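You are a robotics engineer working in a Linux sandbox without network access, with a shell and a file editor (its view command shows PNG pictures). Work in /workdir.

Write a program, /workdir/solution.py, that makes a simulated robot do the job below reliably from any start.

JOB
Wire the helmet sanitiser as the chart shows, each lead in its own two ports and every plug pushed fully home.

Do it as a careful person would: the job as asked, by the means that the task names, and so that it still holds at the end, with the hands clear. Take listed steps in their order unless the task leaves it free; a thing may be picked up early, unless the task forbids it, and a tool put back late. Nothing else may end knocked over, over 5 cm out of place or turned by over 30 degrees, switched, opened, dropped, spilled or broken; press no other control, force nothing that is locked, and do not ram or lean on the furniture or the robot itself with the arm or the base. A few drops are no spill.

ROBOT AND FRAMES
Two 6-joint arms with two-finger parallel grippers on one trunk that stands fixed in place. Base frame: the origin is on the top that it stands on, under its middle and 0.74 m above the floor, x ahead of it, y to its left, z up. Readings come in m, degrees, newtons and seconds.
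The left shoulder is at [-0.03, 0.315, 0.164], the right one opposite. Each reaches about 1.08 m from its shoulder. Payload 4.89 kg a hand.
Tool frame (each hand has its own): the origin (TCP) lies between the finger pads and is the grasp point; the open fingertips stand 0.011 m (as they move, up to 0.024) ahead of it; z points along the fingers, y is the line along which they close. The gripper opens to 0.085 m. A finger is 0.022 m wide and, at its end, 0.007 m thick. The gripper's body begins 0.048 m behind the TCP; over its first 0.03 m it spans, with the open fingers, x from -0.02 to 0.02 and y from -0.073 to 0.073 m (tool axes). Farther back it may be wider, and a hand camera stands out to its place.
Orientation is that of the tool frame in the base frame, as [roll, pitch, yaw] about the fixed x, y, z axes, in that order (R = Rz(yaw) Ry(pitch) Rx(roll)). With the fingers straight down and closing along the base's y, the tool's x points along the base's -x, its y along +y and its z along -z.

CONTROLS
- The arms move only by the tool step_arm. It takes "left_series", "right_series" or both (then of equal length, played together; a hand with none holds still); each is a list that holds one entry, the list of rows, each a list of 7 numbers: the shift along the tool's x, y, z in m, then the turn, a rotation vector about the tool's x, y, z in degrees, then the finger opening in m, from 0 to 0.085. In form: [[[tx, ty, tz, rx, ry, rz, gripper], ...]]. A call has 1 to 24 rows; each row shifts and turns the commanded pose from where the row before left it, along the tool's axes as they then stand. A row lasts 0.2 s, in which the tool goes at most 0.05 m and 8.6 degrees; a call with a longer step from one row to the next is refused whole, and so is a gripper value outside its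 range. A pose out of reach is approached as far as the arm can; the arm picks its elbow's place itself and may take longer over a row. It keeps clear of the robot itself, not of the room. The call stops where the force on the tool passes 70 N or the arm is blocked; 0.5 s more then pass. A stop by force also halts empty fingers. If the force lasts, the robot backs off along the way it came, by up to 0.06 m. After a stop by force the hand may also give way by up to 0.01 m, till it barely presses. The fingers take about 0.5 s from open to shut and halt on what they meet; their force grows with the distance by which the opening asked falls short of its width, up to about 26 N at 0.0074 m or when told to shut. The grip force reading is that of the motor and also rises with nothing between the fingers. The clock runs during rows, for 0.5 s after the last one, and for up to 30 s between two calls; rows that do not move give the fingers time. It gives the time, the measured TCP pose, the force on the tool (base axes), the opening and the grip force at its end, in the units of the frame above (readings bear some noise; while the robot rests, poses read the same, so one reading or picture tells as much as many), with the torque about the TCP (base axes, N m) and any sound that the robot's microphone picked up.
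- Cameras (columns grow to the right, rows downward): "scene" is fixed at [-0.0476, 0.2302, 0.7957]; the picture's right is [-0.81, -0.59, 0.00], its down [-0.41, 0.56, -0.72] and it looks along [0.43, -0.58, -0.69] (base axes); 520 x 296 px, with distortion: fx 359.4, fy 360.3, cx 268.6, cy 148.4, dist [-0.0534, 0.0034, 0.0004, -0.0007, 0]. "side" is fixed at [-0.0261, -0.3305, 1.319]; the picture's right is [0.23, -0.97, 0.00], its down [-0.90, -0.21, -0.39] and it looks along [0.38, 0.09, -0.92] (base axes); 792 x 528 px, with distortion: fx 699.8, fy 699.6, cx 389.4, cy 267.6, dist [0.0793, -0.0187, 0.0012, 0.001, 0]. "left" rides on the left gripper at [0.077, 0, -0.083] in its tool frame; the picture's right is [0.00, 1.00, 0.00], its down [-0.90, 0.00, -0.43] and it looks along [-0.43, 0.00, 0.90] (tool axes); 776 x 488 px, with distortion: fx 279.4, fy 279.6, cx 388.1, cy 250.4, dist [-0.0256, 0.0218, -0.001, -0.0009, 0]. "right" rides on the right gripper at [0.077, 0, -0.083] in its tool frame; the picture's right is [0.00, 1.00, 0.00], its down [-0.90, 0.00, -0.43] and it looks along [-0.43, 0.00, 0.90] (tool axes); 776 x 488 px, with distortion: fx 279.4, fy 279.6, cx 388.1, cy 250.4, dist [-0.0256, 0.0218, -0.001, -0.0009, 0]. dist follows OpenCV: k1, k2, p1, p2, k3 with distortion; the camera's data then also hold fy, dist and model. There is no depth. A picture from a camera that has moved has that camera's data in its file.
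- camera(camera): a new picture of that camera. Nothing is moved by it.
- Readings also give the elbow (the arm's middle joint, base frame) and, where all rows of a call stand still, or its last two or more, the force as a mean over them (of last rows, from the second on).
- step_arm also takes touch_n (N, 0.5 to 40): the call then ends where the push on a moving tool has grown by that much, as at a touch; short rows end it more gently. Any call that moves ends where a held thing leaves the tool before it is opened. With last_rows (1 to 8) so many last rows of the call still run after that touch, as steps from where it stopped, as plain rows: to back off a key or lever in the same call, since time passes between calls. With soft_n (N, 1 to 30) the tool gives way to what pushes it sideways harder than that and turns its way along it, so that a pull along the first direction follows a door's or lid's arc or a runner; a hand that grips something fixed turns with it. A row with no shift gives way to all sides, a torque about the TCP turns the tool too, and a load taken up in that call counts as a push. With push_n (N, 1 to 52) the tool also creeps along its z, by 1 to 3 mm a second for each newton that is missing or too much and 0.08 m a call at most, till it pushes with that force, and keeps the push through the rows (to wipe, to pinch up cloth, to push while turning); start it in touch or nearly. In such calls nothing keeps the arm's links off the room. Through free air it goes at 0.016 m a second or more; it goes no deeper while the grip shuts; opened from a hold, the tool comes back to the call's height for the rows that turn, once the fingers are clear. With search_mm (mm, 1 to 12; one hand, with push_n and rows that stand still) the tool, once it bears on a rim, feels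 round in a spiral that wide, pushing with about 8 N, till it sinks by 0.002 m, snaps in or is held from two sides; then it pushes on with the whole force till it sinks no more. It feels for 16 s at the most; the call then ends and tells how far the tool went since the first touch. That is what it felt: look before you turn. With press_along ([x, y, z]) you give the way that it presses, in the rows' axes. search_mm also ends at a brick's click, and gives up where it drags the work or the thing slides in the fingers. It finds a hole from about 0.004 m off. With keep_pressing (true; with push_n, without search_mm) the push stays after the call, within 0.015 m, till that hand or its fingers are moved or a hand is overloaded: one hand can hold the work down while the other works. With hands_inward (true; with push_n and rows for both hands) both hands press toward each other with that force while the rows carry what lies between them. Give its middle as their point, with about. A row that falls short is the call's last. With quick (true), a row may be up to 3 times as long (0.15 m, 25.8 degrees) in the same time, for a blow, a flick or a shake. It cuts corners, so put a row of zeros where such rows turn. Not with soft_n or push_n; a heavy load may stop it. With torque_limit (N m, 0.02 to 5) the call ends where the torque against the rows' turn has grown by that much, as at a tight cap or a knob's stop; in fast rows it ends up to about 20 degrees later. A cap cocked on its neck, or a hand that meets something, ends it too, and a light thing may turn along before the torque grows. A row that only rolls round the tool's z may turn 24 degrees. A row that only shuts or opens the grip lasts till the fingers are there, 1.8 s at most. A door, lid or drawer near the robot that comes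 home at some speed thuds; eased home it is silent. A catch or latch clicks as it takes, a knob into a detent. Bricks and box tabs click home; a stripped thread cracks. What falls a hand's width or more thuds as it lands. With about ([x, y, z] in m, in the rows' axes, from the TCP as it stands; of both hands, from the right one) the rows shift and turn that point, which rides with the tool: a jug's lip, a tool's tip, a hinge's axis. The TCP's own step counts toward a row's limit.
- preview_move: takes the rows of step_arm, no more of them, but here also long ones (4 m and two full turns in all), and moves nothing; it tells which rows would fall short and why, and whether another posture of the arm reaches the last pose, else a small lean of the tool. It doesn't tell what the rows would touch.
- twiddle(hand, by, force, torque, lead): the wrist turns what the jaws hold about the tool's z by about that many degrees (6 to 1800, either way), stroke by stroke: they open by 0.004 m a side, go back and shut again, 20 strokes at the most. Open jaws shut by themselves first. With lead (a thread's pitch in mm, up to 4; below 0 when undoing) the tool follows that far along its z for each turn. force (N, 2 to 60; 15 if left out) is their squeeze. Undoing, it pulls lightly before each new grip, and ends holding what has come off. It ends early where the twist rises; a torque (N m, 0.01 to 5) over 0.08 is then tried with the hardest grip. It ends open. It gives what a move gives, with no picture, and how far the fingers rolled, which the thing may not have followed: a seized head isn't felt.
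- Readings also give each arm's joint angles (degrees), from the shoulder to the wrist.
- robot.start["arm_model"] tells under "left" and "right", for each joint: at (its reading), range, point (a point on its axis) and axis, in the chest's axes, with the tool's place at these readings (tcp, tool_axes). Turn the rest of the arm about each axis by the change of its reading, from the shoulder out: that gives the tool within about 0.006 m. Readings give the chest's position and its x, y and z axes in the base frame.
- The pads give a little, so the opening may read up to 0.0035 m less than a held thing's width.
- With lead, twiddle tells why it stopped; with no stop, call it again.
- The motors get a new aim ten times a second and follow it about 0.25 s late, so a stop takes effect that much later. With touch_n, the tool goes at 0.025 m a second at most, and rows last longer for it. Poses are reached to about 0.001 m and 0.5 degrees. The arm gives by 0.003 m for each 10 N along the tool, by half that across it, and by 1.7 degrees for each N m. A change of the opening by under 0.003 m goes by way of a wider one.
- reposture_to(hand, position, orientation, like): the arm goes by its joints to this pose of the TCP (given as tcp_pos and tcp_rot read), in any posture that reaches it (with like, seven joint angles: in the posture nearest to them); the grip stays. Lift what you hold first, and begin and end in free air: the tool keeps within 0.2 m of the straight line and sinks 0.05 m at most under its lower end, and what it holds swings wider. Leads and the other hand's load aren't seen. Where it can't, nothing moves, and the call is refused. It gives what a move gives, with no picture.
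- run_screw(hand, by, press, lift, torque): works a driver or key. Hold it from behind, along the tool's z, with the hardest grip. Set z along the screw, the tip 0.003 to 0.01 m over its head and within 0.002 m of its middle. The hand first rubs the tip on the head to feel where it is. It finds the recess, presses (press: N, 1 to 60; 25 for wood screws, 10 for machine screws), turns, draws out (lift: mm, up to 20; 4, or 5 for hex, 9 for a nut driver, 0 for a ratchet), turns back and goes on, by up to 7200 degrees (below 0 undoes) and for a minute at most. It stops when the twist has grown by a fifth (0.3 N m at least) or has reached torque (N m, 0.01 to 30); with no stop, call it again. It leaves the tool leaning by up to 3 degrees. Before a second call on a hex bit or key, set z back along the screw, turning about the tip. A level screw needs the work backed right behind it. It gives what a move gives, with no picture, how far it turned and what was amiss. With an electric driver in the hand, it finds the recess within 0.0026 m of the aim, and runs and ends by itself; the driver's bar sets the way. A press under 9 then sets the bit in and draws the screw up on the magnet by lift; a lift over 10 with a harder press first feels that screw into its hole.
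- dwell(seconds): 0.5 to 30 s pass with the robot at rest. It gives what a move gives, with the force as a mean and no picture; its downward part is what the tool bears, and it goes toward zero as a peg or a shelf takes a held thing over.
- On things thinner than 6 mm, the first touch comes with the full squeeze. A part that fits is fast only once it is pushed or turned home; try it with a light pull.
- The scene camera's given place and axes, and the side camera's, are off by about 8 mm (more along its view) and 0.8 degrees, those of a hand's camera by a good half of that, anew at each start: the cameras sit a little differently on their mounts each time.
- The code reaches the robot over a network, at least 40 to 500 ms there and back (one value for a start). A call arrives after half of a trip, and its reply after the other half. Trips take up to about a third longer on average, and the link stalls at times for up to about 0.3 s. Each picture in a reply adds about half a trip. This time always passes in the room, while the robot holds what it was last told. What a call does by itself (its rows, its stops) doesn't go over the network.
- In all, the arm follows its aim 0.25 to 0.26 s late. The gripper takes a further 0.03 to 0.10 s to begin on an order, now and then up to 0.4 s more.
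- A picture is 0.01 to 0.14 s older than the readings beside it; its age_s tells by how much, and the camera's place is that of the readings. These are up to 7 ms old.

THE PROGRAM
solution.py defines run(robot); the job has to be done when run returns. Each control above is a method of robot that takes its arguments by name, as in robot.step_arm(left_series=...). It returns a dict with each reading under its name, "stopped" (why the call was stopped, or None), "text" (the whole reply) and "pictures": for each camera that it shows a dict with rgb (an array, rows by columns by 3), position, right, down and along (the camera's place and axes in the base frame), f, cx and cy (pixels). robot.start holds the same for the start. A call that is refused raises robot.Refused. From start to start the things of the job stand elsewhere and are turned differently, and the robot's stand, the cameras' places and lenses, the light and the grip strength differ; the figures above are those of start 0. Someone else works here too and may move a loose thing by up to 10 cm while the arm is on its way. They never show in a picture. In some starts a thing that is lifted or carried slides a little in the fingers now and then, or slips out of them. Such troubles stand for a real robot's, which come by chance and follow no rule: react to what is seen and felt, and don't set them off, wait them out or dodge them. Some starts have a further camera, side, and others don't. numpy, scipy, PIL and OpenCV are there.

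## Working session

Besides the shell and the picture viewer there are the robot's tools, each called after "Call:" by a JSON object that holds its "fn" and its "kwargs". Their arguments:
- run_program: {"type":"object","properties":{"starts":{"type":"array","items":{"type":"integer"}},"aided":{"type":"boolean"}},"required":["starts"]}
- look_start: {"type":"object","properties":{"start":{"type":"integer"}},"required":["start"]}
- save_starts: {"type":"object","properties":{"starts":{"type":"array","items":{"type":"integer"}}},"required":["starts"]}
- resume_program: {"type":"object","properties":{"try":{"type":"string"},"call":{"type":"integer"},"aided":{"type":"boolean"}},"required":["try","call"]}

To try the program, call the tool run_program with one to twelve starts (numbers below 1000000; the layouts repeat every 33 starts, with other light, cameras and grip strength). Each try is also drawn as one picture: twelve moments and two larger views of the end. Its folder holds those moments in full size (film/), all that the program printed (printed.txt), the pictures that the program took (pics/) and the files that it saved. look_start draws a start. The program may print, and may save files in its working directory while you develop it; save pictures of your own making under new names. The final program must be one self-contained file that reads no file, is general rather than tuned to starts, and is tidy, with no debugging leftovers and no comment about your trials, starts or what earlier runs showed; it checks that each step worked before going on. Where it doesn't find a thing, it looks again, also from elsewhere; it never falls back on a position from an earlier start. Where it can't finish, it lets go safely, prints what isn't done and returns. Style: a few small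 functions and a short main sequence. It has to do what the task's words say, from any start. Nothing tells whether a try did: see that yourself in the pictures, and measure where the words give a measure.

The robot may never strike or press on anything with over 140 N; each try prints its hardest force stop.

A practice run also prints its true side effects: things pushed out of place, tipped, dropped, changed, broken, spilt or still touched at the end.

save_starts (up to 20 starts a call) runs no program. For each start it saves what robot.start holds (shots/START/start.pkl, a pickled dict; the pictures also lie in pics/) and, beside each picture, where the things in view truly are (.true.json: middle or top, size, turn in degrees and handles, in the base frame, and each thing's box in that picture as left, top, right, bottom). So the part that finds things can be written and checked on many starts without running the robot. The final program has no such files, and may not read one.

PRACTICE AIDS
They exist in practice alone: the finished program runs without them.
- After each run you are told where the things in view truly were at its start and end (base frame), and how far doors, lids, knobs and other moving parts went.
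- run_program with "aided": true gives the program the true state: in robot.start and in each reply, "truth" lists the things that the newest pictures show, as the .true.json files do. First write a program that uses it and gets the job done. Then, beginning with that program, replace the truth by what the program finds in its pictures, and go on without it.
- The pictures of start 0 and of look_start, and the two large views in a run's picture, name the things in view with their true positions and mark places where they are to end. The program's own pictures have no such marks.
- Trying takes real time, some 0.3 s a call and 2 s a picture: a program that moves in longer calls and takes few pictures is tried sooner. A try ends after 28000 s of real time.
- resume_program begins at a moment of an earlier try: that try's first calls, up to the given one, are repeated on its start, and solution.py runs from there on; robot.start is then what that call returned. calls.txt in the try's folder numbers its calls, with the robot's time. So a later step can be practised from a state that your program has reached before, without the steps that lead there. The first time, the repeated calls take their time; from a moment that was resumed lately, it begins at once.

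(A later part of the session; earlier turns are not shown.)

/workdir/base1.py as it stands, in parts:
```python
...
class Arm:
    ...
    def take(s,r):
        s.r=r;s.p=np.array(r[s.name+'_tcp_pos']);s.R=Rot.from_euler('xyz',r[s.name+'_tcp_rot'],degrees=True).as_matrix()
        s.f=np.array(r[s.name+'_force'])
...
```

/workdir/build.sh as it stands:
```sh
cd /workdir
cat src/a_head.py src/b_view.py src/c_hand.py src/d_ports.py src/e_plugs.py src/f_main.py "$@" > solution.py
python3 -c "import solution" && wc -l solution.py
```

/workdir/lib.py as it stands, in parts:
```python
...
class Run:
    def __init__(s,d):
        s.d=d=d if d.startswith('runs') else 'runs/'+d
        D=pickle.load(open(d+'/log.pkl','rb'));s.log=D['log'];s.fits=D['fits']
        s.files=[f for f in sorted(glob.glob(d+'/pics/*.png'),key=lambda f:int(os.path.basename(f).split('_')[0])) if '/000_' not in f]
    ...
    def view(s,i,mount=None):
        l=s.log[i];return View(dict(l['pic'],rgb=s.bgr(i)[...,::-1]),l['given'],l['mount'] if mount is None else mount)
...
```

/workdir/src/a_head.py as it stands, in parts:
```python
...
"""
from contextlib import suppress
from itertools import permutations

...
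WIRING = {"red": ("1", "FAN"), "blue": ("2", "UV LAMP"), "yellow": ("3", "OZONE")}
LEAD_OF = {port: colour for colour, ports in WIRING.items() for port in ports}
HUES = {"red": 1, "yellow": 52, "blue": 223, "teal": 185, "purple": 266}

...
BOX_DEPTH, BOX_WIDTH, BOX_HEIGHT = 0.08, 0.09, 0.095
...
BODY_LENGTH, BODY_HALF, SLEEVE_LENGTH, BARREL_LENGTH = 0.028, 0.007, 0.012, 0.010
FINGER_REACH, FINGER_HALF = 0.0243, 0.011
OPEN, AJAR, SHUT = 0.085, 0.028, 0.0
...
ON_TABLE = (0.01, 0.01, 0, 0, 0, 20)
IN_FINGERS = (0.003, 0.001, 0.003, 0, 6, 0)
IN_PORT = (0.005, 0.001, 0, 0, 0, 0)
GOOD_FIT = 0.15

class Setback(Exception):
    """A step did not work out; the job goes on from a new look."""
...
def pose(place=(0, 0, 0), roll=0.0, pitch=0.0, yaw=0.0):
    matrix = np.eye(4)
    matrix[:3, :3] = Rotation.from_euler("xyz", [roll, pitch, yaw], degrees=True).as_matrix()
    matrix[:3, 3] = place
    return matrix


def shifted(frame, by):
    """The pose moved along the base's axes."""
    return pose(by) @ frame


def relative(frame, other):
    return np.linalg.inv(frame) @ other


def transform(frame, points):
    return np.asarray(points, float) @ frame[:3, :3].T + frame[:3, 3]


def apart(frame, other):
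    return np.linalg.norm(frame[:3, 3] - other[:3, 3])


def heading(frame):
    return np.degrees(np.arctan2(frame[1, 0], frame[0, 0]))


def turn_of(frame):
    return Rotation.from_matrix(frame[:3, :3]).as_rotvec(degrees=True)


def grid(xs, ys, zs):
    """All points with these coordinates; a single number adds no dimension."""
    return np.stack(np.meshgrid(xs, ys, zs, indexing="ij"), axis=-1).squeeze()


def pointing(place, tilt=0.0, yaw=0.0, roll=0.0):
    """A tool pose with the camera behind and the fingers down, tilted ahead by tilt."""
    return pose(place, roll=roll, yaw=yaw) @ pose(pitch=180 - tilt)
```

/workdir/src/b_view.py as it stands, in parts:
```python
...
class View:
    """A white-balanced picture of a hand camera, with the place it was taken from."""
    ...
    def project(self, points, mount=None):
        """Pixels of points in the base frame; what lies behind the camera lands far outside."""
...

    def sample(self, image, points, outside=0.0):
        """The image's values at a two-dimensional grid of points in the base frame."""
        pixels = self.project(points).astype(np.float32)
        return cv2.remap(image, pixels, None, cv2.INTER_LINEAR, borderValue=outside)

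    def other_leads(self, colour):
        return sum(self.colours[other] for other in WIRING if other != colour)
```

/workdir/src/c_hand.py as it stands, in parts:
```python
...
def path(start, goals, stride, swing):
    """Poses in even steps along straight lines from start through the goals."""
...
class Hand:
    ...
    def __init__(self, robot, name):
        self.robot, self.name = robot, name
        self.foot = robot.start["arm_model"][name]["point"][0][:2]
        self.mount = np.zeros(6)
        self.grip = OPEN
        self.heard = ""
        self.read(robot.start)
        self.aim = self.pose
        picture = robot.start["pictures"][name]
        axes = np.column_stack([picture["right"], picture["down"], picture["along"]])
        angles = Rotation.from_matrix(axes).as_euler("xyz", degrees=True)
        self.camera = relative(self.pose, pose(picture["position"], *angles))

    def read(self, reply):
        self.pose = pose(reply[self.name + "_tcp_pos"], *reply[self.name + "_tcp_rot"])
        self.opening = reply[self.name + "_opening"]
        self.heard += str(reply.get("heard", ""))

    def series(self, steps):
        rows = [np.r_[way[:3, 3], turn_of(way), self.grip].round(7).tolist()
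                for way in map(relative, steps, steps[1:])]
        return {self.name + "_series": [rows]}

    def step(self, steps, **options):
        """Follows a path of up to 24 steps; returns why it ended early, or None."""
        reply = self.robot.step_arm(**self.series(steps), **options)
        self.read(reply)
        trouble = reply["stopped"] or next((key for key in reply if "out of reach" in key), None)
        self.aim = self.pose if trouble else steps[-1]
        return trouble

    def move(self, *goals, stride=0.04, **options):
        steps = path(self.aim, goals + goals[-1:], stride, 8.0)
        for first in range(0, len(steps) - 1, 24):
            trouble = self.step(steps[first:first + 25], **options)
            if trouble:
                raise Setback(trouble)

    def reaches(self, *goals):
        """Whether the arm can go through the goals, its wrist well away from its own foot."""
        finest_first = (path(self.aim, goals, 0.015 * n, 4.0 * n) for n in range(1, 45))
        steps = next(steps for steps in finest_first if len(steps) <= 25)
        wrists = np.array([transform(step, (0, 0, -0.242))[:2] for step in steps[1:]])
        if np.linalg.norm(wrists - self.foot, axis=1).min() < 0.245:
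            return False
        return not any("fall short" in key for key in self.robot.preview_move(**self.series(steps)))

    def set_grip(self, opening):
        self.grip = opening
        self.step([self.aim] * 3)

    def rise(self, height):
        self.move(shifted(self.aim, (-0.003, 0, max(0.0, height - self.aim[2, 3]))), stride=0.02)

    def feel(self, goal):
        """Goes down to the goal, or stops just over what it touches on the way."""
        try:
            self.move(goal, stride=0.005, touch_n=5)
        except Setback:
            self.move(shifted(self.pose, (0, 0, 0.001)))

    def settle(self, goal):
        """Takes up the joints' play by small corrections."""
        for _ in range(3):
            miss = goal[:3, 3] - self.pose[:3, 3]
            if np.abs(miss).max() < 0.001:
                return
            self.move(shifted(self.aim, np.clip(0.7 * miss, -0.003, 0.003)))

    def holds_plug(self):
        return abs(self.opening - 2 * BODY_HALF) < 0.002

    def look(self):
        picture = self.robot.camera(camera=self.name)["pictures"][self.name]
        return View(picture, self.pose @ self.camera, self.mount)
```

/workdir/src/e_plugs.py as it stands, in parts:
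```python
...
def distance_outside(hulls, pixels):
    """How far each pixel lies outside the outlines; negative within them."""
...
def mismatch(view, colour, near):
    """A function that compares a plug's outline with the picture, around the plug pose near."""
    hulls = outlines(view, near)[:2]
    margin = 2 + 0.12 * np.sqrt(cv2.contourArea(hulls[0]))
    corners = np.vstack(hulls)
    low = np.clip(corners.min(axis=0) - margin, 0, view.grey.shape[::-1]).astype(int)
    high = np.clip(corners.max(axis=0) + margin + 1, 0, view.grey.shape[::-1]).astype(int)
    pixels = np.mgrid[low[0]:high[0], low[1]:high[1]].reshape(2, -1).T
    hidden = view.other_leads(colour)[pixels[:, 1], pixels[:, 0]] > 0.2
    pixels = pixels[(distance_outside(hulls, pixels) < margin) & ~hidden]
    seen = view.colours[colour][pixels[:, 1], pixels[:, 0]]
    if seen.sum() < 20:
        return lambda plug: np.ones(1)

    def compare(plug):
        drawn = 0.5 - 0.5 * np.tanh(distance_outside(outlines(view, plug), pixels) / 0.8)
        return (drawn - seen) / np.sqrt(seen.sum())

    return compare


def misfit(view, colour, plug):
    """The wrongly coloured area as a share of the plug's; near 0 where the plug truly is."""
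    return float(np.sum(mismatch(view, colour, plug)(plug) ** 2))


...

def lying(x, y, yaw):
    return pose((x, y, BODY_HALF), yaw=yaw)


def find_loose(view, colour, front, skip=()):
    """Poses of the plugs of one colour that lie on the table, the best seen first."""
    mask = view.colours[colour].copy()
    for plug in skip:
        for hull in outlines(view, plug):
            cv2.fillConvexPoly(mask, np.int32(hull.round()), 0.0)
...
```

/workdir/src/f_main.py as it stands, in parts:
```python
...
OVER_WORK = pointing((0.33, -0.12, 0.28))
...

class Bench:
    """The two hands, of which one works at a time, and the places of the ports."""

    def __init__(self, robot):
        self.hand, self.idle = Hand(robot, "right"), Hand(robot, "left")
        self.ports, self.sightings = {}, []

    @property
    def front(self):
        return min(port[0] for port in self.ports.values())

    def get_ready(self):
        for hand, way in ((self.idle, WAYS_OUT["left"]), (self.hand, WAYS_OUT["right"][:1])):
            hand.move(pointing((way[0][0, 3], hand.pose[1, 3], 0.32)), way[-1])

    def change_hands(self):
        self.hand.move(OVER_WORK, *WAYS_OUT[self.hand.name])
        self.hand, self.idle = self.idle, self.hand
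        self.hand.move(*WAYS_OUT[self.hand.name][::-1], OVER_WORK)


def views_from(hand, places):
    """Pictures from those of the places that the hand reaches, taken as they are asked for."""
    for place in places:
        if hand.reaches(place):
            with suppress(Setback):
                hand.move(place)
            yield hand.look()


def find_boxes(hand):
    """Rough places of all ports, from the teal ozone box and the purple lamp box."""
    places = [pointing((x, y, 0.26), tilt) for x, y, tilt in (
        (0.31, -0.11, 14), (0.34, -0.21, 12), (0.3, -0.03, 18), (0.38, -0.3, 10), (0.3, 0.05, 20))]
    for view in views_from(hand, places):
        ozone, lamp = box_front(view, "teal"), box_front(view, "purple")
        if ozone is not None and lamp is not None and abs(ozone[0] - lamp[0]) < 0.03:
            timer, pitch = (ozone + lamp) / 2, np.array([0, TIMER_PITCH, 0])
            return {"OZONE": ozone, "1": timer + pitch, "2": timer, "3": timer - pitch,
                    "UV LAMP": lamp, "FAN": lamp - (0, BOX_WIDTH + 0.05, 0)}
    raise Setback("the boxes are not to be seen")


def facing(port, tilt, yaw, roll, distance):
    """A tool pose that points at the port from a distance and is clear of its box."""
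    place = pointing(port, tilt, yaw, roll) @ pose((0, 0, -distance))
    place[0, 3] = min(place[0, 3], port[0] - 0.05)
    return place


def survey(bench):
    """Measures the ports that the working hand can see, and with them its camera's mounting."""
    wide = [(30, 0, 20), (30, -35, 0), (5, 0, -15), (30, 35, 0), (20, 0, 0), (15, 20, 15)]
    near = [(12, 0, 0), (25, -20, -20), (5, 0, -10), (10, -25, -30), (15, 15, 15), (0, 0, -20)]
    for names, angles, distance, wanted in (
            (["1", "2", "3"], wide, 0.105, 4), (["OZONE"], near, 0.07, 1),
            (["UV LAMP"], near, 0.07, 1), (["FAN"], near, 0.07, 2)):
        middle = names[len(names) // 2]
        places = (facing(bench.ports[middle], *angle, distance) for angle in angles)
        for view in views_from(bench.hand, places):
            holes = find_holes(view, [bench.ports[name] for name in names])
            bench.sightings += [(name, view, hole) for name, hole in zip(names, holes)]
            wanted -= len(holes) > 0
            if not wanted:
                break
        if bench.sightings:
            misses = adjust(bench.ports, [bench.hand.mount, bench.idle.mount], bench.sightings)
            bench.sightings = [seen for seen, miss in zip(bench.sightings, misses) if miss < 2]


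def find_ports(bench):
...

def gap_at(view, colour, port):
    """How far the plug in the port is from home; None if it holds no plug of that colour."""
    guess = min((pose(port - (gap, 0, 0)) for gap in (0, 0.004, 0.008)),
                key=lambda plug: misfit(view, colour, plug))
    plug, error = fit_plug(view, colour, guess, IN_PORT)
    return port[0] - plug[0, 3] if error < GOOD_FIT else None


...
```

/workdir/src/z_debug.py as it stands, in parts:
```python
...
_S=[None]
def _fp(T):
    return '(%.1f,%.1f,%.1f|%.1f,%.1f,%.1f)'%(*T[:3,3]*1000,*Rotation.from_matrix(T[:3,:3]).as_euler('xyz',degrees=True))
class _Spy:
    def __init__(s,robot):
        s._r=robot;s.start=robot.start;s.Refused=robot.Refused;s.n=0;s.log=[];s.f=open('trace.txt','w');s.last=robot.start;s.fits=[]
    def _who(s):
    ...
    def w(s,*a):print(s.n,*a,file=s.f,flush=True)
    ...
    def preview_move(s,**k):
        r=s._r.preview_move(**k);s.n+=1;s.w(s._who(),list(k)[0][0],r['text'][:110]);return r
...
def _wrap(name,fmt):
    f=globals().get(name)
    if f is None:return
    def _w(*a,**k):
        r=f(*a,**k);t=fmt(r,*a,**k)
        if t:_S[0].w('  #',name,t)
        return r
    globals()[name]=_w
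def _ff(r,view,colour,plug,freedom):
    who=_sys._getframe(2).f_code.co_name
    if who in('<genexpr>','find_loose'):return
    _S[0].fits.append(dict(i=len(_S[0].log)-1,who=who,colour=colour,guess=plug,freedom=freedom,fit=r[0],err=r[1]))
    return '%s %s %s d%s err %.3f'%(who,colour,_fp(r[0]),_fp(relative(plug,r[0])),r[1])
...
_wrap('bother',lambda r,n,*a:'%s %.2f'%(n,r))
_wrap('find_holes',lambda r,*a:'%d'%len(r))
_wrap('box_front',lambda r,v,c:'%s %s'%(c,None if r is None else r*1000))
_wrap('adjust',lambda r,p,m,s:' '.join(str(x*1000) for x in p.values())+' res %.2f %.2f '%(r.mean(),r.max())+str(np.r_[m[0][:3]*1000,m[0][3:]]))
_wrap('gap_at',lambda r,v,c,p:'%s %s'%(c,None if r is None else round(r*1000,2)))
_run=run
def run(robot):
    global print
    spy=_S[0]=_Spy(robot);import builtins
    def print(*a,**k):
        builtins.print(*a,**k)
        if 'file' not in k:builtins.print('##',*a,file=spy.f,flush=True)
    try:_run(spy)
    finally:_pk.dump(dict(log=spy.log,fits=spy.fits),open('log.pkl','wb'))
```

```bash
cd /workdir && cp -r src src_v1 && python3 - <<'E'
s=open('src/a_head.py').read()
s=s.replace("from contextlib","from collections import Counter, namedtuple\nfrom contextlib")
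s=s.replace('''IN_FINGERS = (0.003, 0.001, 0.003, 0, 6, 0)
''','''ANYHOW = (0.01, 0.01, 0.01, 0, 20, 20)
IN_FINGERS = (0, 0.001, 0.003, 0, 6, 0)
''')
s=s.replace('''def turn_of(''','''def lying(x, y, yaw):
    return pose((x, y, BODY_HALF), yaw=yaw)


def behind(plug, distance):
    return transform(plug, (-distance, 0, 0))


def turn_of(''')
open('src/a_head.py','w').write(s)
s=open('src/b_view.py').read()
a=s.index("    def sample(")
s=s[:a]+'''    def sample(self, image, points):
        """The image's values at a grid of points in the base frame."""
        pixels = np.float32(self.project(points)).reshape(len(points), -1, 2)
        return cv2.remap(image, pixels, None, cv2.INTER_LINEAR).reshape(points.shape[:-1])


def presence(views, colours, points):
    """From 0 to 1: how surely all the views show a lead of those colours at each point."""
    return sum(np.min([view.sample(view.colours[colour], points) for view in views], axis=0)
               for colour in colours)


'''
open('src/b_view.py','w').write(s)
s=open('src/c_hand.py').read()
a=s.index("    def reaches(");b=s.index("    def set_grip")
s=s[:a]+'''    def spans(self, *goals):
        """Whether the goals leave the arm some play and its wrist clear of both arms' feet."""
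        wrists = np.array([transform(goal, (0, 0, -0.242))[:2] for goal in goals])
        own, other = (np.linalg.norm(wrists - self.foot * (1, side), axis=1) for side in (1, -1))
        return own.min() > 0.25 and own.max() < 0.905 and other.min() > 0.165

    def reaches(self, *goals):
        finest_first = (path(self.aim, goals, 0.015 * n, 4.0 * n) for n in range(1, 45))
        steps = next(steps for steps in finest_first if len(steps) <= 25)
        return not any("fall short" in key for key in self.robot.preview_move(**self.series(steps)))

'''+s[b:]
s=s.replace('self.foot = robot.start["arm_model"][name]["point"][0][:2]','self.foot = np.array(robot.start["arm_model"][name]["point"][0][:2])')
a=s.index("    def rise(");b=s.index("    def feel")
s=s[:a]+'''    def release(self):
        """Opens the fingers a little and lifts them over the plugs in the ports."""
        self.set_grip(AJAR)
        self.move(shifted(self.aim, (-0.003, 0, max(0.0, 0.09 - self.aim[2, 3]))), stride=0.02)

'''+s[b:]
s=s.replace('"""Goes down to the goal, or stops','"""Goes gently to the goal, or stops')
s=s.replace('''        return View(picture, self.pose @ self.camera, self.mount)
''','''        return View(picture, self.pose @ self.camera, self.mount)

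    def views_from(self, places):
        """Pictures from those of the places that are in reach, taken as they are asked for."""
        for place in places:
            if self.spans(place) and self.reaches(place):
                with suppress(Setback):
                    self.move(place)
                yield self.look()
''')
open('src/c_hand.py','w').write(s)
s=open('src/e_plugs.py').read()
s=s.replace('''    hidden = view.other_leads(colour)[pixels[:, 1], pixels[:, 0]] > 0.2
    pixels = pixels[(distance_outside(hulls, pixels) < margin) & ~hidden]
''','''    hidden = sum(view.colours[other][pixels[:, 1], pixels[:, 0]] for other in set(WIRING) - {colour})
    pixels = pixels[(distance_outside(hulls, pixels) < margin) & (hidden < 0.2)]
''')
a=s.index("def misfit(")
s=s[:a]+'''def misfit(views, colour, plug):
    """The wrongly coloured area as a share of the plug's; near 0 where the plug truly is."""
    return np.mean([np.sum(mismatch(view, colour, plug)(plug) ** 2) for view in views])


def fit_plug(views, colour, guesses, freedom):
    """The best guess at a plug's pose, moved to match the pictures; None if it does not."""
    plug = min(guesses, key=lambda guess: misfit(views, colour, guess))
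    free = np.flatnonzero(freedom)

    def moved(values):
        change = np.zeros(6)
        change[free] = (values - 10) * np.take(freedom, free)
        return plug @ pose(change[:3], *change[3:])

    def misses(values, comparisons):
        return np.hstack([0.01 * (values - 10)] + [each(moved(values)) for each in comparisons])

    values = np.full(len(free), 10.0)  # not around 0, as the solver's steps are relative
    for _ in range(3):
        comparisons = [mismatch(view, colour, moved(values)) for view in views]
        values = least_squares(misses, values, args=(comparisons,), diff_step=3e-4, ftol=1e-3,
                               max_nfev=12).x
    return moved(values) if misfit(views, colour, moved(values)) < GOOD_FIT else None


def plug_at(views, colour, port):
    """The pose of the plug of that colour in the port, home or not; None if there is none."""
    plug = fit_plug(views, colour, [pose(port - (gap, 0, 0)) for gap in (0, 0.004, 0.008)], IN_PORT)
    if plug is not None and np.all(abs(plug[:2, 3] - port[:2]) < (0.012, 0.003)):
        return plug
    return None


def find_loose(views, colour, space, known):
    """Yields the plugs of one colour in a grid of points, other than the known ones."""
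    bulk = cv2.GaussianBlur(presence(views, [colour], space), (0, 0), 2.5)
    middles = [behind(plug, 0.016) for plug in known]
    for _ in range(4):
        for middle in middles:
            bulk[np.linalg.norm((space - middle) * (1, 1, 0.5), axis=-1) < 0.02] = 0
        if bulk.max() < 0.45:
            return
        middles = [space[np.unravel_index(bulk.argmax(), bulk.shape)]]
        for pitches in ((0,), (-20, 30, 60)):
            guesses = [pose((*middles[0][:2], z), 0, pitch, yaw) @ pose((0.015, 0, 0))
                       for z in {BODY_HALF, middles[0][2]} for pitch in pitches
                       for yaw in range(0, 360, 20)]
            plug = fit_plug(views, colour, guesses, ANYHOW)
            if plug is not None:
                middles.append(behind(plug, 0.016))
                is_flat = behind(plug, 0.015)[2] < 0.0095 and abs(plug[2, 0]) < 0.12
                yield lying(*plug[:2, 3], heading(plug)) if is_flat else plug
                break


'''
open('src/e_plugs.py','w').write(s)
s=open('src/f_main.py').read()
a=s.index("def views_from");b=s.index("def find_boxes")
s=s[:a]+s[b:]
s=s.replace("views_from(hand, places)","hand.views_from(places)").replace("views_from(bench.hand, places)","bench.hand.views_from(places)")
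s=s.replace("self.ports, self.sightings = {}, []","self.ports, self.sightings = {}, []\n        self.home, self.tries = set(), Counter()")
s=s.replace('''    wide = [(30, 0, 20), (30, -35, 0), (5, 0, -15), (30, 35, 0), (20, 0, 0), (15, 20, 15)]
    near = [(12, 0, 0), (25, -20, -20), (5, 0, -10), (10, -25, -30), (15, 15, 15), (0, 0, -20)]
''','').replace(", wide,",", WIDE,").replace(", near, 0.07",", NEAR, 0.07")
s=s.replace('''

class Bench''','''# Tilt, yaw and roll of the looks at a port, in the order in which they are tried.
WIDE = [(30, 0, 20), (30, -35, 0), (5, 0, -15), (30, 35, 0), (20, 0, 0), (15, 20, 15)]
NEAR = [(12, 0, 0), (25, -20, -20), (5, 0, -10), (10, -25, -30), (15, 15, 15), (0, 0, -20)]


class Bench''',1)
a=s.index("def gap_at")
s=s[:a]+'''def stereo_views(bench):
    """Yields pairs of pictures from side by side: of the whole work, then from elsewhere."""
    x, y = bench.front - 0.07, (bench.ports["OZONE"][1] + bench.ports["FAN"][1]) / 2
    for dx, dy, z, tilt in ((0, 0, 0.26, -4), (0, 0.16, 0.2, 0), (0.02, -0.12, 0.2, 0),
                            (-0.07, 0, 0.26, -15), (-0.05, 0.05, 0.2, 15)):
        places = [pointing((x + dx, y + dy + side, z), tilt) for side in (-0.07, 0.07)]
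        views = list(bench.hand.views_from(places))
        if len(views) == 2:
            yield views


def take_stock(bench):
    """The loose plugs, by the port that each is to go in, and pictures of the whole work."""
    space = grid(np.arange(0.08, bench.front + 0.05, 0.002),
                 np.arange(bench.ports["FAN"][1] - 0.16, bench.ports["OZONE"][1] + 0.18, 0.002),
                 np.arange(BODY_HALF, 0.06, 0.01))
    filled, found, overview = set(), {colour: [] for colour in WIRING}, None
    for views in stereo_views(bench):
        overview = overview or views
        filled |= {name for name in set(LEAD_OF) - filled
                   if plug_at(views, LEAD_OF[name], bench.ports[name]) is not None}
        for colour, plugs in found.items():
            known = plugs + [pose(bench.ports[name]) for name in filled & set(WIRING[colour])]
            plugs += islice(find_loose(views, colour, space, known), max(0, 2 - len(known)))
        if len(filled) + sum(map(len, found.values())) >= len(LEAD_OF):
            break
    bench.home &= filled
    loose = {}
    for colour, plugs in found.items():
        pairings = [list(zip(names, plugs)) for names in permutations(set(WIRING[colour]) - filled)]
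        loose.update(min(pairings, key=lambda pairs: sum(
            apart(plug, pose(bench.ports[name])) ** 2 for name, plug in pairs)))
    return loose, overview


# ---------------------------------------------------------------- handling a plug

# Outer corners of the half-shut gripper and its camera, in the tool frame.
GRIPPER = np.vstack([grid(xs, (-y, y), z).reshape(-1, 3) for xs, y, z in (
    ((-0.011, 0.011), 0.022, 0.024), ((-0.0195, 0.0195), 0.045, -0.025),
    ((-0.02, 0.02), 0.065, -0.06), ((-0.038, 0.1), 0.03, -0.075))])


def grasp_with(tilt):
    """The tool's pose in the frame of a plug that it holds, fingertips just off the table."""
    angle = np.radians(abs(tilt))
    depth = FINGER_REACH * np.cos(angle) + FINGER_HALF * np.sin(angle)
    return pointing((-0.0215, 0, depth + 0.0015 - BODY_HALF), tilt)


def level(plug):
    """The plug's pose made level, about the place where it is gripped."""
    return pose(behind(plug, 0.019), yaw=heading(plug)) @ pose((0.019, 0, 0))


def lifted(bench, plug):
    """The plug's pose when it is raised over the plugs in the ports, and clear of the boxes."""
    plug = level(plug)
    return shifted(plug, (min(0.0, bench.front - 0.028 - plug[0, 3]), 0, 0.065 - plug[2, 3]))


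def ready_to_carry(bench, plug, target):
    """Brings in a hand that can take the plug to the target; returns its grasp, or None."""
    stations = [lifted(bench, plug), level(plug), lifted(bench, target), target]
    for hand, tilt in product((bench.hand, bench.idle), (8, 0, -8, -16)):
        way = [station @ grasp_with(tilt) for station in stations]
        corners = np.vstack([transform(place, GRIPPER) for place in way])
        hits = (corners[:, 0] > bench.front) & (corners[:, 2] < BOX_HEIGHT + 0.004)
        if hand.spans(*way) and not hits.any():
            if hand is bench.idle:
                bench.change_hands()
            if hand.reaches(*way):
                return grasp_with(tilt)
    return None


def refit(hand, colour, plug, freedom):
    plug = fit_plug([hand.look()], colour, [plug], freedom)
    if plug is None:
        raise Setback(f"the {colour} plug is not where it was")
    return plug


def take_hold(bench, colour, plug, grasp):
    """Shuts the fingers on the plug; returns the grasp as it turned out."""
    hand, over = bench.hand, lifted(bench, plug) @ grasp
    hand.grip = AJAR
    hand.move(shifted(over, (0, 0, 0.05)), over)
    plug = refit(hand, colour, plug, ON_TABLE)
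    goal = level(plug) @ grasp
    hand.feel(shifted(goal, (0, 0, 0.02)), goal)
    if apart(hand.pose, goal) > 0.007:
        raise Setback(f"the fingers do not get down beside the {colour} plug")
    hand.set_grip(SHUT)
    if hand.opening > 2 * BODY_HALF + 0.001:  # a cable is caught too: grip above it
        hand.set_grip(AJAR)
        hand.move(shifted(goal, (0, 0, 0.004)))
        hand.set_grip(SHUT)
    if not hand.holds_plug():
        raise Setback(f"the fingers did not close on the {colour} plug")
    return relative(level(refit(hand, colour, plug, ON_TABLE)), hand.pose)


def carry(bench, colour, plug, target, grasp):
    """Brings the plug over the target; returns the grasp as it turned out."""
    grasp = take_hold(bench, colour, plug, grasp)
    held = bench.hand.aim @ np.linalg.inv(grasp)
    bench.hand.move(lifted(bench, held) @ grasp, stride=0.015)
    bench.hand.move(lifted(bench, target) @ grasp, stride=0.02)
    return grasp


def press(hand, grasp, **search):
    """Presses the held plug ahead, into its port; tells whether it snapped in."""
    hand.heard = ""
    barrel = transform(np.linalg.inv(grasp), (0.004, 0, 0))
    hand.step([hand.aim] * 11, push_n=18, press_along=hand.aim[0, :3].tolist(),
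              about=barrel.tolist(), **search)
    hand.aim = hand.pose
    return "snap" in hand.heard


def connect(bench, name, plug, port, grasp):
    hand, colour = bench.hand, LEAD_OF[name]
    grasp = carry(bench, colour, plug, port, grasp)
    hand.move(shifted(port, (-0.022, 0, 0)) @ grasp, stride=0.015)
    held = hand.pose @ np.linalg.inv(grasp)
    if not hand.holds_plug() or apart(refit(hand, colour, held, IN_FINGERS), held) > 0.003:
        raise Setback(f"the {colour} plug slid in the fingers")
    before = shifted(port, (-BARREL_LENGTH - 0.004, 0, 0)) @ grasp
    hand.move(before)
    hand.settle(before)
    if not press(hand, grasp, search_mm=6) and apart(hand.pose, port @ grasp) > 0.005:
        raise Setback(f"the {colour} plug did not go into port {name}")
    hand.release()
    make_sure(bench, name)


def set_aside(bench, name, plug, spot, grasp):
    grasp = carry(bench, LEAD_OF[name], plug, spot, grasp)
    bench.hand.feel(spot @ grasp)
    bench.hand.release()


def tow(bench, name, place, target, grasp):
    """Draws a plug that the fingers cannot get at into the open, by its cable."""
    hand = bench.hand
    hand.grip = AJAR
    hand.move(shifted(place, (0, 0, 0.11)) @ grasp, shifted(place, (0, 0, 0.05)) @ grasp)
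    hand.feel(shifted(place, (0, 0, -0.001)) @ grasp)
    hand.set_grip(SHUT)
    if not 0.0005 < hand.opening < 0.006:
        raise Setback(f"the fingers did not close on the {LEAD_OF[name]} cable")
    hand.feel(target @ grasp)
    hand.release()


def make_sure(bench, name):
    """Looks closely at the plug in a port, and presses it again unless it is fully home."""
    port, colour = bench.ports[name], LEAD_OF[name]
    bench.home.discard(name)
    for _ in range(3):
        views = bench.hand.views_from(facing(port, *angles, 0.06) for angles in NEAR)
        plugs = (plug_at([view], colour, port) for view in views)
        plug = next((plug for plug in plugs if plug is not None), None)
        if plug is not None and port[0] - plug[0, 3] < HOME_GAP:
            bench.home.add(name)
            return
        grasp = None if plug is None else ready_to_carry(bench, plug, pose(port))
        if grasp is None:
            break
        press(bench.hand, take_hold(bench, colour, plug, grasp), search_mm=2)
        bench.hand.release()
    raise Setback(f"the {colour} plug is not home in port {name}")


def let_go(hand):
    """Sets down what the hand may hold and lifts the hand clear."""
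    with suppress(Setback):
        if hand.grip == SHUT and hand.opening > 0.002 and hand.aim[2, 3] > 0.04:
            hand.move(shifted(hand.aim, (-0.02, 0, 0)), stride=0.01)
            hand.feel(shifted(hand.aim, (0, 0, FINGER_REACH + 0.003 - hand.aim[2, 3])))
    with suppress(Setback):
        hand.release()


# ---------------------------------------------------------------- choosing what to do next

Option = namedtuple("Option", "cost action name start target")


def clutter(views, name, plug):
    """How much other leads are in the way of fingers that come down on the plug."""
    heights = np.arange(0.002, 0.05, 0.004)
    room = grid(np.arange(-0.034, 0, 0.002), np.arange(-0.022, 0.023, 0.002), heights - BODY_HALF)
    points = transform(lying(*level(plug)[:2, 3], heading(plug)), room)
    others = presence(views, set(WIRING) - {LEAD_OF[name]}, points)
    return (others * np.interp(heights, (0.008, 0.018), (8, 25))).max(axis=2).mean()


def covering(loose, name, target):
    """How much each of the other loose plugs would be covered, with this one at the target."""
    plug, knee = loose[name], behind(target, 0.05)
    ends = [target[:3, 3], behind(plug, 0.12)]
    mate = loose.get(OTHER_END[name])
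    if mate is not None and apart(mate, target) > apart(mate, plug) + 0.05:
        ends.append(behind(mate, 0.1))
    cable = np.vstack([np.linspace(knee, end, 40) for end in ends])[:, :2]
    room = 0.045 if target[2, 3] > 2 * BODY_HALF else 0.03
    return {other: max(0, 1 - np.linalg.norm(cable - behind(place, 0.02)[:2], axis=1).min() / room)
            for other, place in loose.items() if other != name}


def bother(loose, name, target):
    """How much trouble it makes for the other loose plugs to take this one to the target."""
    plug, mate = loose[name], loose.get(OTHER_END[name])
    crossed = sum((place[1, 3] - plug[1, 3]) * (place[1, 3] - target[1, 3]) < 0
                  for place in loose.values())
    stretch = 0 if mate is None else max(0.0, apart(mate, target) - apart(mate, plug))
    return 5 * sum(covering(loose, name, target).values()) + 0.3 * crossed + 6 * stretch


def cable_places(views, name, plug):
    """Yields poses, like a plug's, for a grip on its cable where that lies on the table."""
    column = grid(np.arange(0, 0.008, 0.002), 0.0, np.arange(0.002, 0.05, 0.004) - BODY_HALF)

    def seen(place):
        return presence(views, [LEAD_OF[name]], transform(place, column)).mean(axis=0)

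    place = lying(*behind(plug, 0.04)[:2], heading(plug))
    for _ in range(14):
        onward = [place @ pose(yaw=bend) @ pose((-0.01, 0, 0))
                  for bend in sorted(range(-40, 41, 8), key=abs)]
        place = max(onward, key=lambda place: max(seen(place) * (1 - 12 * column[0, :, 2])))
        if seen(place)[0] > 0.6:
            yield place @ pose((0.019, 0, 0))


def options(bench, loose, views, name):
    """Yields what could be done with one loose plug."""
    ports = {other: pose(bench.ports[other]) for other in loose}
    plug, crowded = loose[name], clutter(views, name, loose[name])
    if plug[2, 3] == BODY_HALF:
        cost = crowded + bother(loose, name, ports[name]) + apart(plug, ports[name])
        yield Option(cost, connect, name, plug, ports[name])
    waiting = [other for other in loose if covering(loose, other, ports[other]).get(name, 1) > 0]
    across = np.arange(bench.ports["OZONE"][1], bench.ports["FAN"][1], -0.0155)
    for spot in (lying(bench.front - gap, y, 0) for gap in (0.028, 0.045, 0.07) for y in across):
        after = {**loose, name: spot}
        later = min(bother(after, other, ports[other]) for other in waiting)
        ways = 0.6 * apart(plug, spot) + apart(spot, ports[name])
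        cost = 0.6 + crowded + bother(loose, name, spot) + clutter(views, name, spot) + later + ways
        yield Option(cost, set_aside, name, plug, spot)
    for place in cable_places(views, name, plug):
        cost = 3 - min(crowded, 2) + 2 * clutter(views, name, place) + apart(plug, place)
        yield Option(cost, tow, name, place, place @ pose((-0.06, 0, 0.02)))


def do_next(bench, loose, views):
    """Carries out the least awkward option that a hand can manage."""
    choices = [option for name in loose for option in options(bench, loose, views, name)]
    choices.sort(key=lambda option: option.cost + 0.6 * bench.tries[option.action, option.name])
    for _, action, name, start, target in choices:
        grasp = ready_to_carry(bench, start, target)
        if grasp is not None:
            bench.tries[action, name] += 1
            return action(bench, name, start, target, grasp)
    raise Setback("no hand gets at the loose plugs")


# ---------------------------------------------------------------- the job

def wire_up(bench):
    for _ in range(24):
        try:
            loose, views = take_stock(bench)
            if loose:
                do_next(bench, loose, views)
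                continue
            for name in bench.ports:
                make_sure(bench, name)
            return
        except Setback as setback:
            print("Looking again:", setback)
            let_go(bench.hand)


def run(robot):
    bench = Bench(robot)
    try:
        find_ports(bench)
        wire_up(bench)
    except (Setback, robot.Refused) as trouble:
        print("Stopped:", trouble)
        let_go(bench.hand)
    with suppress(Setback):
        bench.hand.move(OVER_WORK)
    for name in set(LEAD_OF) - bench.home:
        print(f"Not done: the {LEAD_OF[name]} plug is not home in port {name}")
'''
open('src/f_main.py','w').write(s)
s=open('src/a_head.py').read()
s=s.replace("import permutations","import islice, permutations, product")
s=s.replace("HUES = {","OTHER_END = {port: other for ports in WIRING.values() for port, other in permutations(ports)}\nHUES = {")
s=s.replace("GOOD_FIT = 0.15","GOOD_FIT = 0.18\nHOME_GAP = 0.0012")
open('src/a_head.py','w').write(s)
s=open('src/c_hand.py').read()
s=s.replace("def feel(self, goal):","def feel(self, *goals):").replace("self.move(goal, stride=0.005","self.move(*goals, stride=0.005").replace("gently to the goal,","gently through the goals,")
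open('src/c_hand.py','w').write(s)
s=open('src/z_debug.py').read()
a=s.index("def _ff(");b=s.index("_wrap('find_holes'")
s=s[:a]+'''def _ff(r,views,colour,guesses,freedom):
    who=_sys._getframe(2).f_code.co_name
    if r is None and who=='plug_at' and len(views)==2:return
    plug=guesses[0];err=misfit(views,colour,plug if r is None else r)
    _S[0].fits.append(dict(i=len(_S[0].log)-1,who=who,colour=colour,guess=plug,freedom=freedom,fit=r,err=err,nv=len(views)))
    if r is None:return '%s %s NONE %.3f'%(who,colour,err)
    return '%s%d %s %s %s err %.3f'%(who,len(views),colour,_fp(r),'' if who=='find_loose' else 'd'+_fp(relative(plug,r)),err)
_wrap('fit_plug',_ff)
_opt=options
def options(*a):
    o=list(_opt(*a));b={}
    for x in sorted(o,key=lambda x:-x.cost):b[x.action.__name__]=x
    _S[0].w('  # options',a[3],' '.join('%s %.2f (%.0f,%.0f)'%(k,x.cost,*x.target[:2,3]*1000) for k,x in sorted(b.items())),'clutter %.2f'%clutter(a[2],a[3],a[1][a[3]]))
    return o
def _act(name):
    f=globals()[name]
    def _w(bench,n,start,target,grasp):
        _S[0].w('  # ACT',name,n,bench.hand.name,_fp(start),_fp(target));return f(bench,n,start,target,grasp)
    _w.__name__=name;globals()[name]=_w
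for _n in('connect','set_aside','tow'):_act(_n)
_ts=take_stock
def take_stock(bench):
    _S[0].states.append(dict(n=_S[0].n,i=len(_S[0].log),ports=bench.ports,hand=bench.hand.name,hands={h.name:dict(mount=h.mount,camera=h.camera,aim=h.aim,grip=h.grip,foot=h.foot) for h in(bench.hand,bench.idle)}))
    return _ts(bench)
'''+s[b:]
s=s.replace("s.fits=[]","s.fits=[];s.states=[]").replace("fits=spy.fits)","fits=spy.fits,states=spy.states)")
s=s.replace("_wrap('gap_at',lambda r,v,c,p:'%s %s'%(c,None if r is None else round(r*1000,2)))\n","")
open('src/z_debug.py','w').write(s)
E
sed -i "s/s.fits=D\['fits'\]/s.fits=D['fits'];s.states=D.get('states')/" lib.py
cat > rep.py <<'E'
from lib import *
# summary of a batch: python3 rep.py 012
for d in sorted(glob.glob(f'runs/{sys.argv[1]}_start*'),key=lambda d:int(d.split('start')[1])):
    R=Run(d);tr=open(d+'/trace.txt').read()
    g=[float(x) for x in re.findall(r'set_grip<take_hold.* o 0\.01\d* ([\d.]+)',tr)]
    F=[f for f in R.fits if f['fit'] is not None]
    gaps=[(f['guess'][0,3]-f['fit'][0,3])*1000 for f in F if f['who']=='plug_at' and f['nv']==1] or [0]
    acts=' '.join({'connect':'','set_aside':'a','tow':'T'}[a]+n[0]+("'" if h=='right' else '') for a,n,h in re.findall(r'ACT (\w+) (.+?) (left|right)',tr))
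    err=lambda w,n:max([f['err'] for f in F if f['who']==w and f['nv']==n] or [0])*100
    print(d[9:],'[%s]'%acts,'grip %.0f'%np.median(g or [0]),*set(re.findall(r"'heard': '([^']*)",tr))-{'snap'},'gap %.1f..%.1f'%(min(gaps),max(gaps)),'err L%.0f R%.0f P%.0f/%.0f'%(err('find_loose',2),err('refit',1),err('plug_at',2),err('plug_at',1)),'none',[f['i'] for f in R.fits if f['fit'] is None],'extra',sum('stereo' in l['who'] for l in R.log)-2*len(R.states),'touch',tr.count('changed by as much'),'slide %.1f'%max([apart(f['fit'],f['guess'])*1000 for f in F if f['freedom']==IN_FINGERS] or [0]),'presses',tr.count('push_n'))
E
sh build.sh src/z_debug.py
cat > t7.py <<'E'
from lib import *
# planner dry run on the true layouts (no clutter)
clutter=lambda *a:0.0
cable_places=lambda *a:[]
class B:pass
for l in os.popen('python3 lay.py').read().split('\n')[:33]:
    s=int(l[:2]);face=float(l[4:7])/1000;oz=float(l[10:14])/1000
    oz={11:.135,15:-.015,20:.135,32:.135,13:.035,28:.035,16:.085,17:.135,30:.135}.get(s,oz)
    P=[lying(int(x)/1000,int(y)/1000,int(a))@pose((.015,0,0)) for x,y,a in re.findall(r'\( *(-?\d+), *(-?\d+), *(-?\d+)\)',l)]
    b=B();b.front=face;b.ports={n:np.array([face,oz-d,.04]) for n,d in zip(('OZONE','1','2','3','UV LAMP','FAN'),(0,.125,.18,.235,.36,.5))}
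    loose=dict(zip(('2','UV LAMP','1','FAN','OZONE','3'),P));o=[];tr=Counter();t0=time.time()
    while loose and len(o)<12:
        x=min((x for n in loose for x in options(b,loose,None,n)),key=lambda x:x.cost+.6*tr[x.action,x.name]);tr[x.action,x.name]+=1
        if x.action is connect:del loose[x.name];o.append('%s %.1f'%(x.name[0],x.cost))
        else:loose[x.name]=x.target;o.append('a%s(%.0f,%.0f) %.1f'%(x.name[0],(face-x.target[0,3])*1000,(oz-x.target[1,3])*1000,x.cost))
    print(s,' | '.join(o),'%.0fs'%(time.time()-t0))
E
python3 t7.py
```

```text
903 solution.pyTraceback (most recent call last):
  File "/workdir/t7.py", line 13, in <module>
    x=min((x for n in loose for x in options(b,loose,None,n)),key=lambda x:x.cost+.6*tr[x.action,x.name]);tr[x.action,x.name]+=1
  File "/workdir/t7.py", line 13, in <genexpr>
    x=min((x for n in loose for x in options(b,loose,None,n)),key=lambda x:x.cost+.6*tr[x.action,x.name]);tr[x.action,x.name]+=1
                                     ~~~~~~~^^^^^^^^^^^^^^^^
  File "<string>", line 764, in options
  File "<string>", line 719, in clutter
  File "<string>", line 135, in presence
  File "<string>", line 135, in <genexpr>
TypeError: 'NoneType' object is not iterable
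```

```bash
cd /workdir && sed -i 's/^clutter=lambda/import lib\nlib.clutter=lambda/; s/^cable_places=/lib.cable_places=/' t7.py && python3 t7.py; wc -l src/[a-f]*
```

```text
0 F 0.1 | 2 0.1 | U 0.1 | 3 0.2 | aO(70,155) 0.8 | 1 0.1 | O 0.2 1s
1 2 0.2 | F 0.4 | aU(70,202) 0.8 | 3 0.2 | U 0.2 | aO(70,155) 0.8 | 1 0.2 | O 0.2 1s
2 2 0.1 | U 0.1 | 3 0.2 | F 0.3 | aO(70,155) 0.8 | 1 0.1 | O 0.2 0s
3 F 0.1 | U 0.2 | 2 0.1 | 3 0.2 | aO(70,155) 0.8 | 1 0.1 | O 0.2 0s
4 2 0.1 | U 0.0 | F 0.1 | 3 0.2 | aO(28,170) 0.8 | 1 0.1 | O 0.2 1s
5 2 0.1 | F 0.3 | aO(70,155) 0.8 | 1 0.1 | aU(70,202) 0.8 | 3 0.2 | O 0.2 | U 0.2 1s
6 2 0.1 | U 0.1 | F 0.1 | 3 0.2 | aO(70,155) 0.8 | 1 0.1 | O 0.2 1s
7 2 0.1 | F 0.4 | aO(70,155) 0.8 | 1 0.1 | aU(70,202) 0.9 | 3 0.2 | O 0.2 | U 0.2 1s
8 2 0.1 | F 0.4 | U 0.7 | 3 0.2 | aO(70,155) 0.8 | 1 0.1 | O 0.2 1s
9 F 0.1 | 2 0.1 | U 0.1 | 3 0.2 | aO(70,155) 0.8 | 1 0.1 | O 0.2 1s
10 F 0.0 | U 0.2 | 2 0.1 | 3 0.2 | aO(45,170) 0.8 | 1 0.1 | O 0.2 1s
11 2 0.1 | U 0.1 | F 0.2 | 3 0.2 | aO(70,155) 0.8 | 1 0.1 | O 0.2 1s
12 2 0.1 | F 0.4 | 3 0.5 | U 0.1 | aO(70,155) 0.8 | 1 0.1 | O 0.2 1s
13 F 0.1 | 2 0.1 | U 0.1 | 3 0.2 | 1 0.4 | O 0.1 1s
14 U 0.1 | 2 0.1 | 3 0.2 | F 0.3 | aO(70,155) 0.8 | 1 0.1 | O 0.2 1s
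15 U 0.0 | 2 0.1 | F 0.1 | 3 0.2 | aO(28,170) 0.8 | 1 0.1 | O 0.2 1s
16 F 0.0 | U 0.1 | 2 0.1 | 3 0.2 | O 0.4 | 1 0.1 1s
17 2 0.1 | F 0.3 | aO(70,155) 0.8 | 1 0.1 | a3(45,403) 0.8 | U 0.1 | 3 0.2 | O 0.2 1s
18 2 0.1 | 1 0.1 | O 0.0 | F 0.1 | aU(28,356) 0.7 | 3 0.1 | U 0.0 1s
19 2 0.1 | F 0.4 | aO(70,155) 0.8 | 1 0.1 | aU(70,202) 0.9 | 3 0.2 | O 0.2 | U 0.2 1s
20 F 0.4 | 2 0.5 | U 0.2 | 3 0.2 | O 0.4 | 1 0.2 0s
21 2 0.1 | U 0.1 | 3 0.2 | F 0.4 | O 0.4 | 1 0.2 0s
22 2 0.1 | U 0.1 | F 0.1 | 3 0.2 | aO(28,170) 0.8 | 1 0.1 | O 0.2 0s
23 2 0.1 | U 0.1 | 3 0.2 | F 0.4 | aO(70,155) 0.8 | 1 0.1 | O 0.2 1s
24 F 0.1 | 2 0.1 | U 0.1 | 3 0.2 | aO(70,155) 0.8 | 1 0.1 | O 0.2 0s
25 F 0.1 | 2 0.2 | 3 0.2 | U 0.1 | 1 0.7 | O 0.1 0s
26 2 0.1 | U 0.1 | 3 0.1 | 1 0.1 | F 0.1 | O 0.1 0s
27 2 0.1 | U 0.1 | 3 0.2 | F 0.3 | aO(70,155) 0.8 | 1 0.1 | O 0.2 0s
28 F 0.0 | U 0.1 | 2 0.1 | 3 0.2 | aO(45,170) 0.8 | 1 0.1 | O 0.2 0s
29 U 0.0 | 2 0.1 | 3 0.2 | F 0.2 | aO(70,155) 0.8 | 1 0.1 | O 0.2 0s
30 2 0.1 | U 0.1 | 3 0.2 | F 0.3 | aO(70,155) 0.8 | 1 0.2 | O 0.2 0s
31 2 0.1 | U 0.1 | 3 0.1 | 1 0.1 | F 0.1 | O 0.1 0s
32 2 0.1 | F 0.3 | 3 0.5 | U 0.0 | aO(70,155) 0.8 | 1 0.1 | O 0.2 0s
   93 src/a_head.py
   45 src/b_view.py
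  109 src/c_hand.py
   76 src/d_ports.py
  111 src/e_plugs.py
  387 src/f_main.py
  821 total
```

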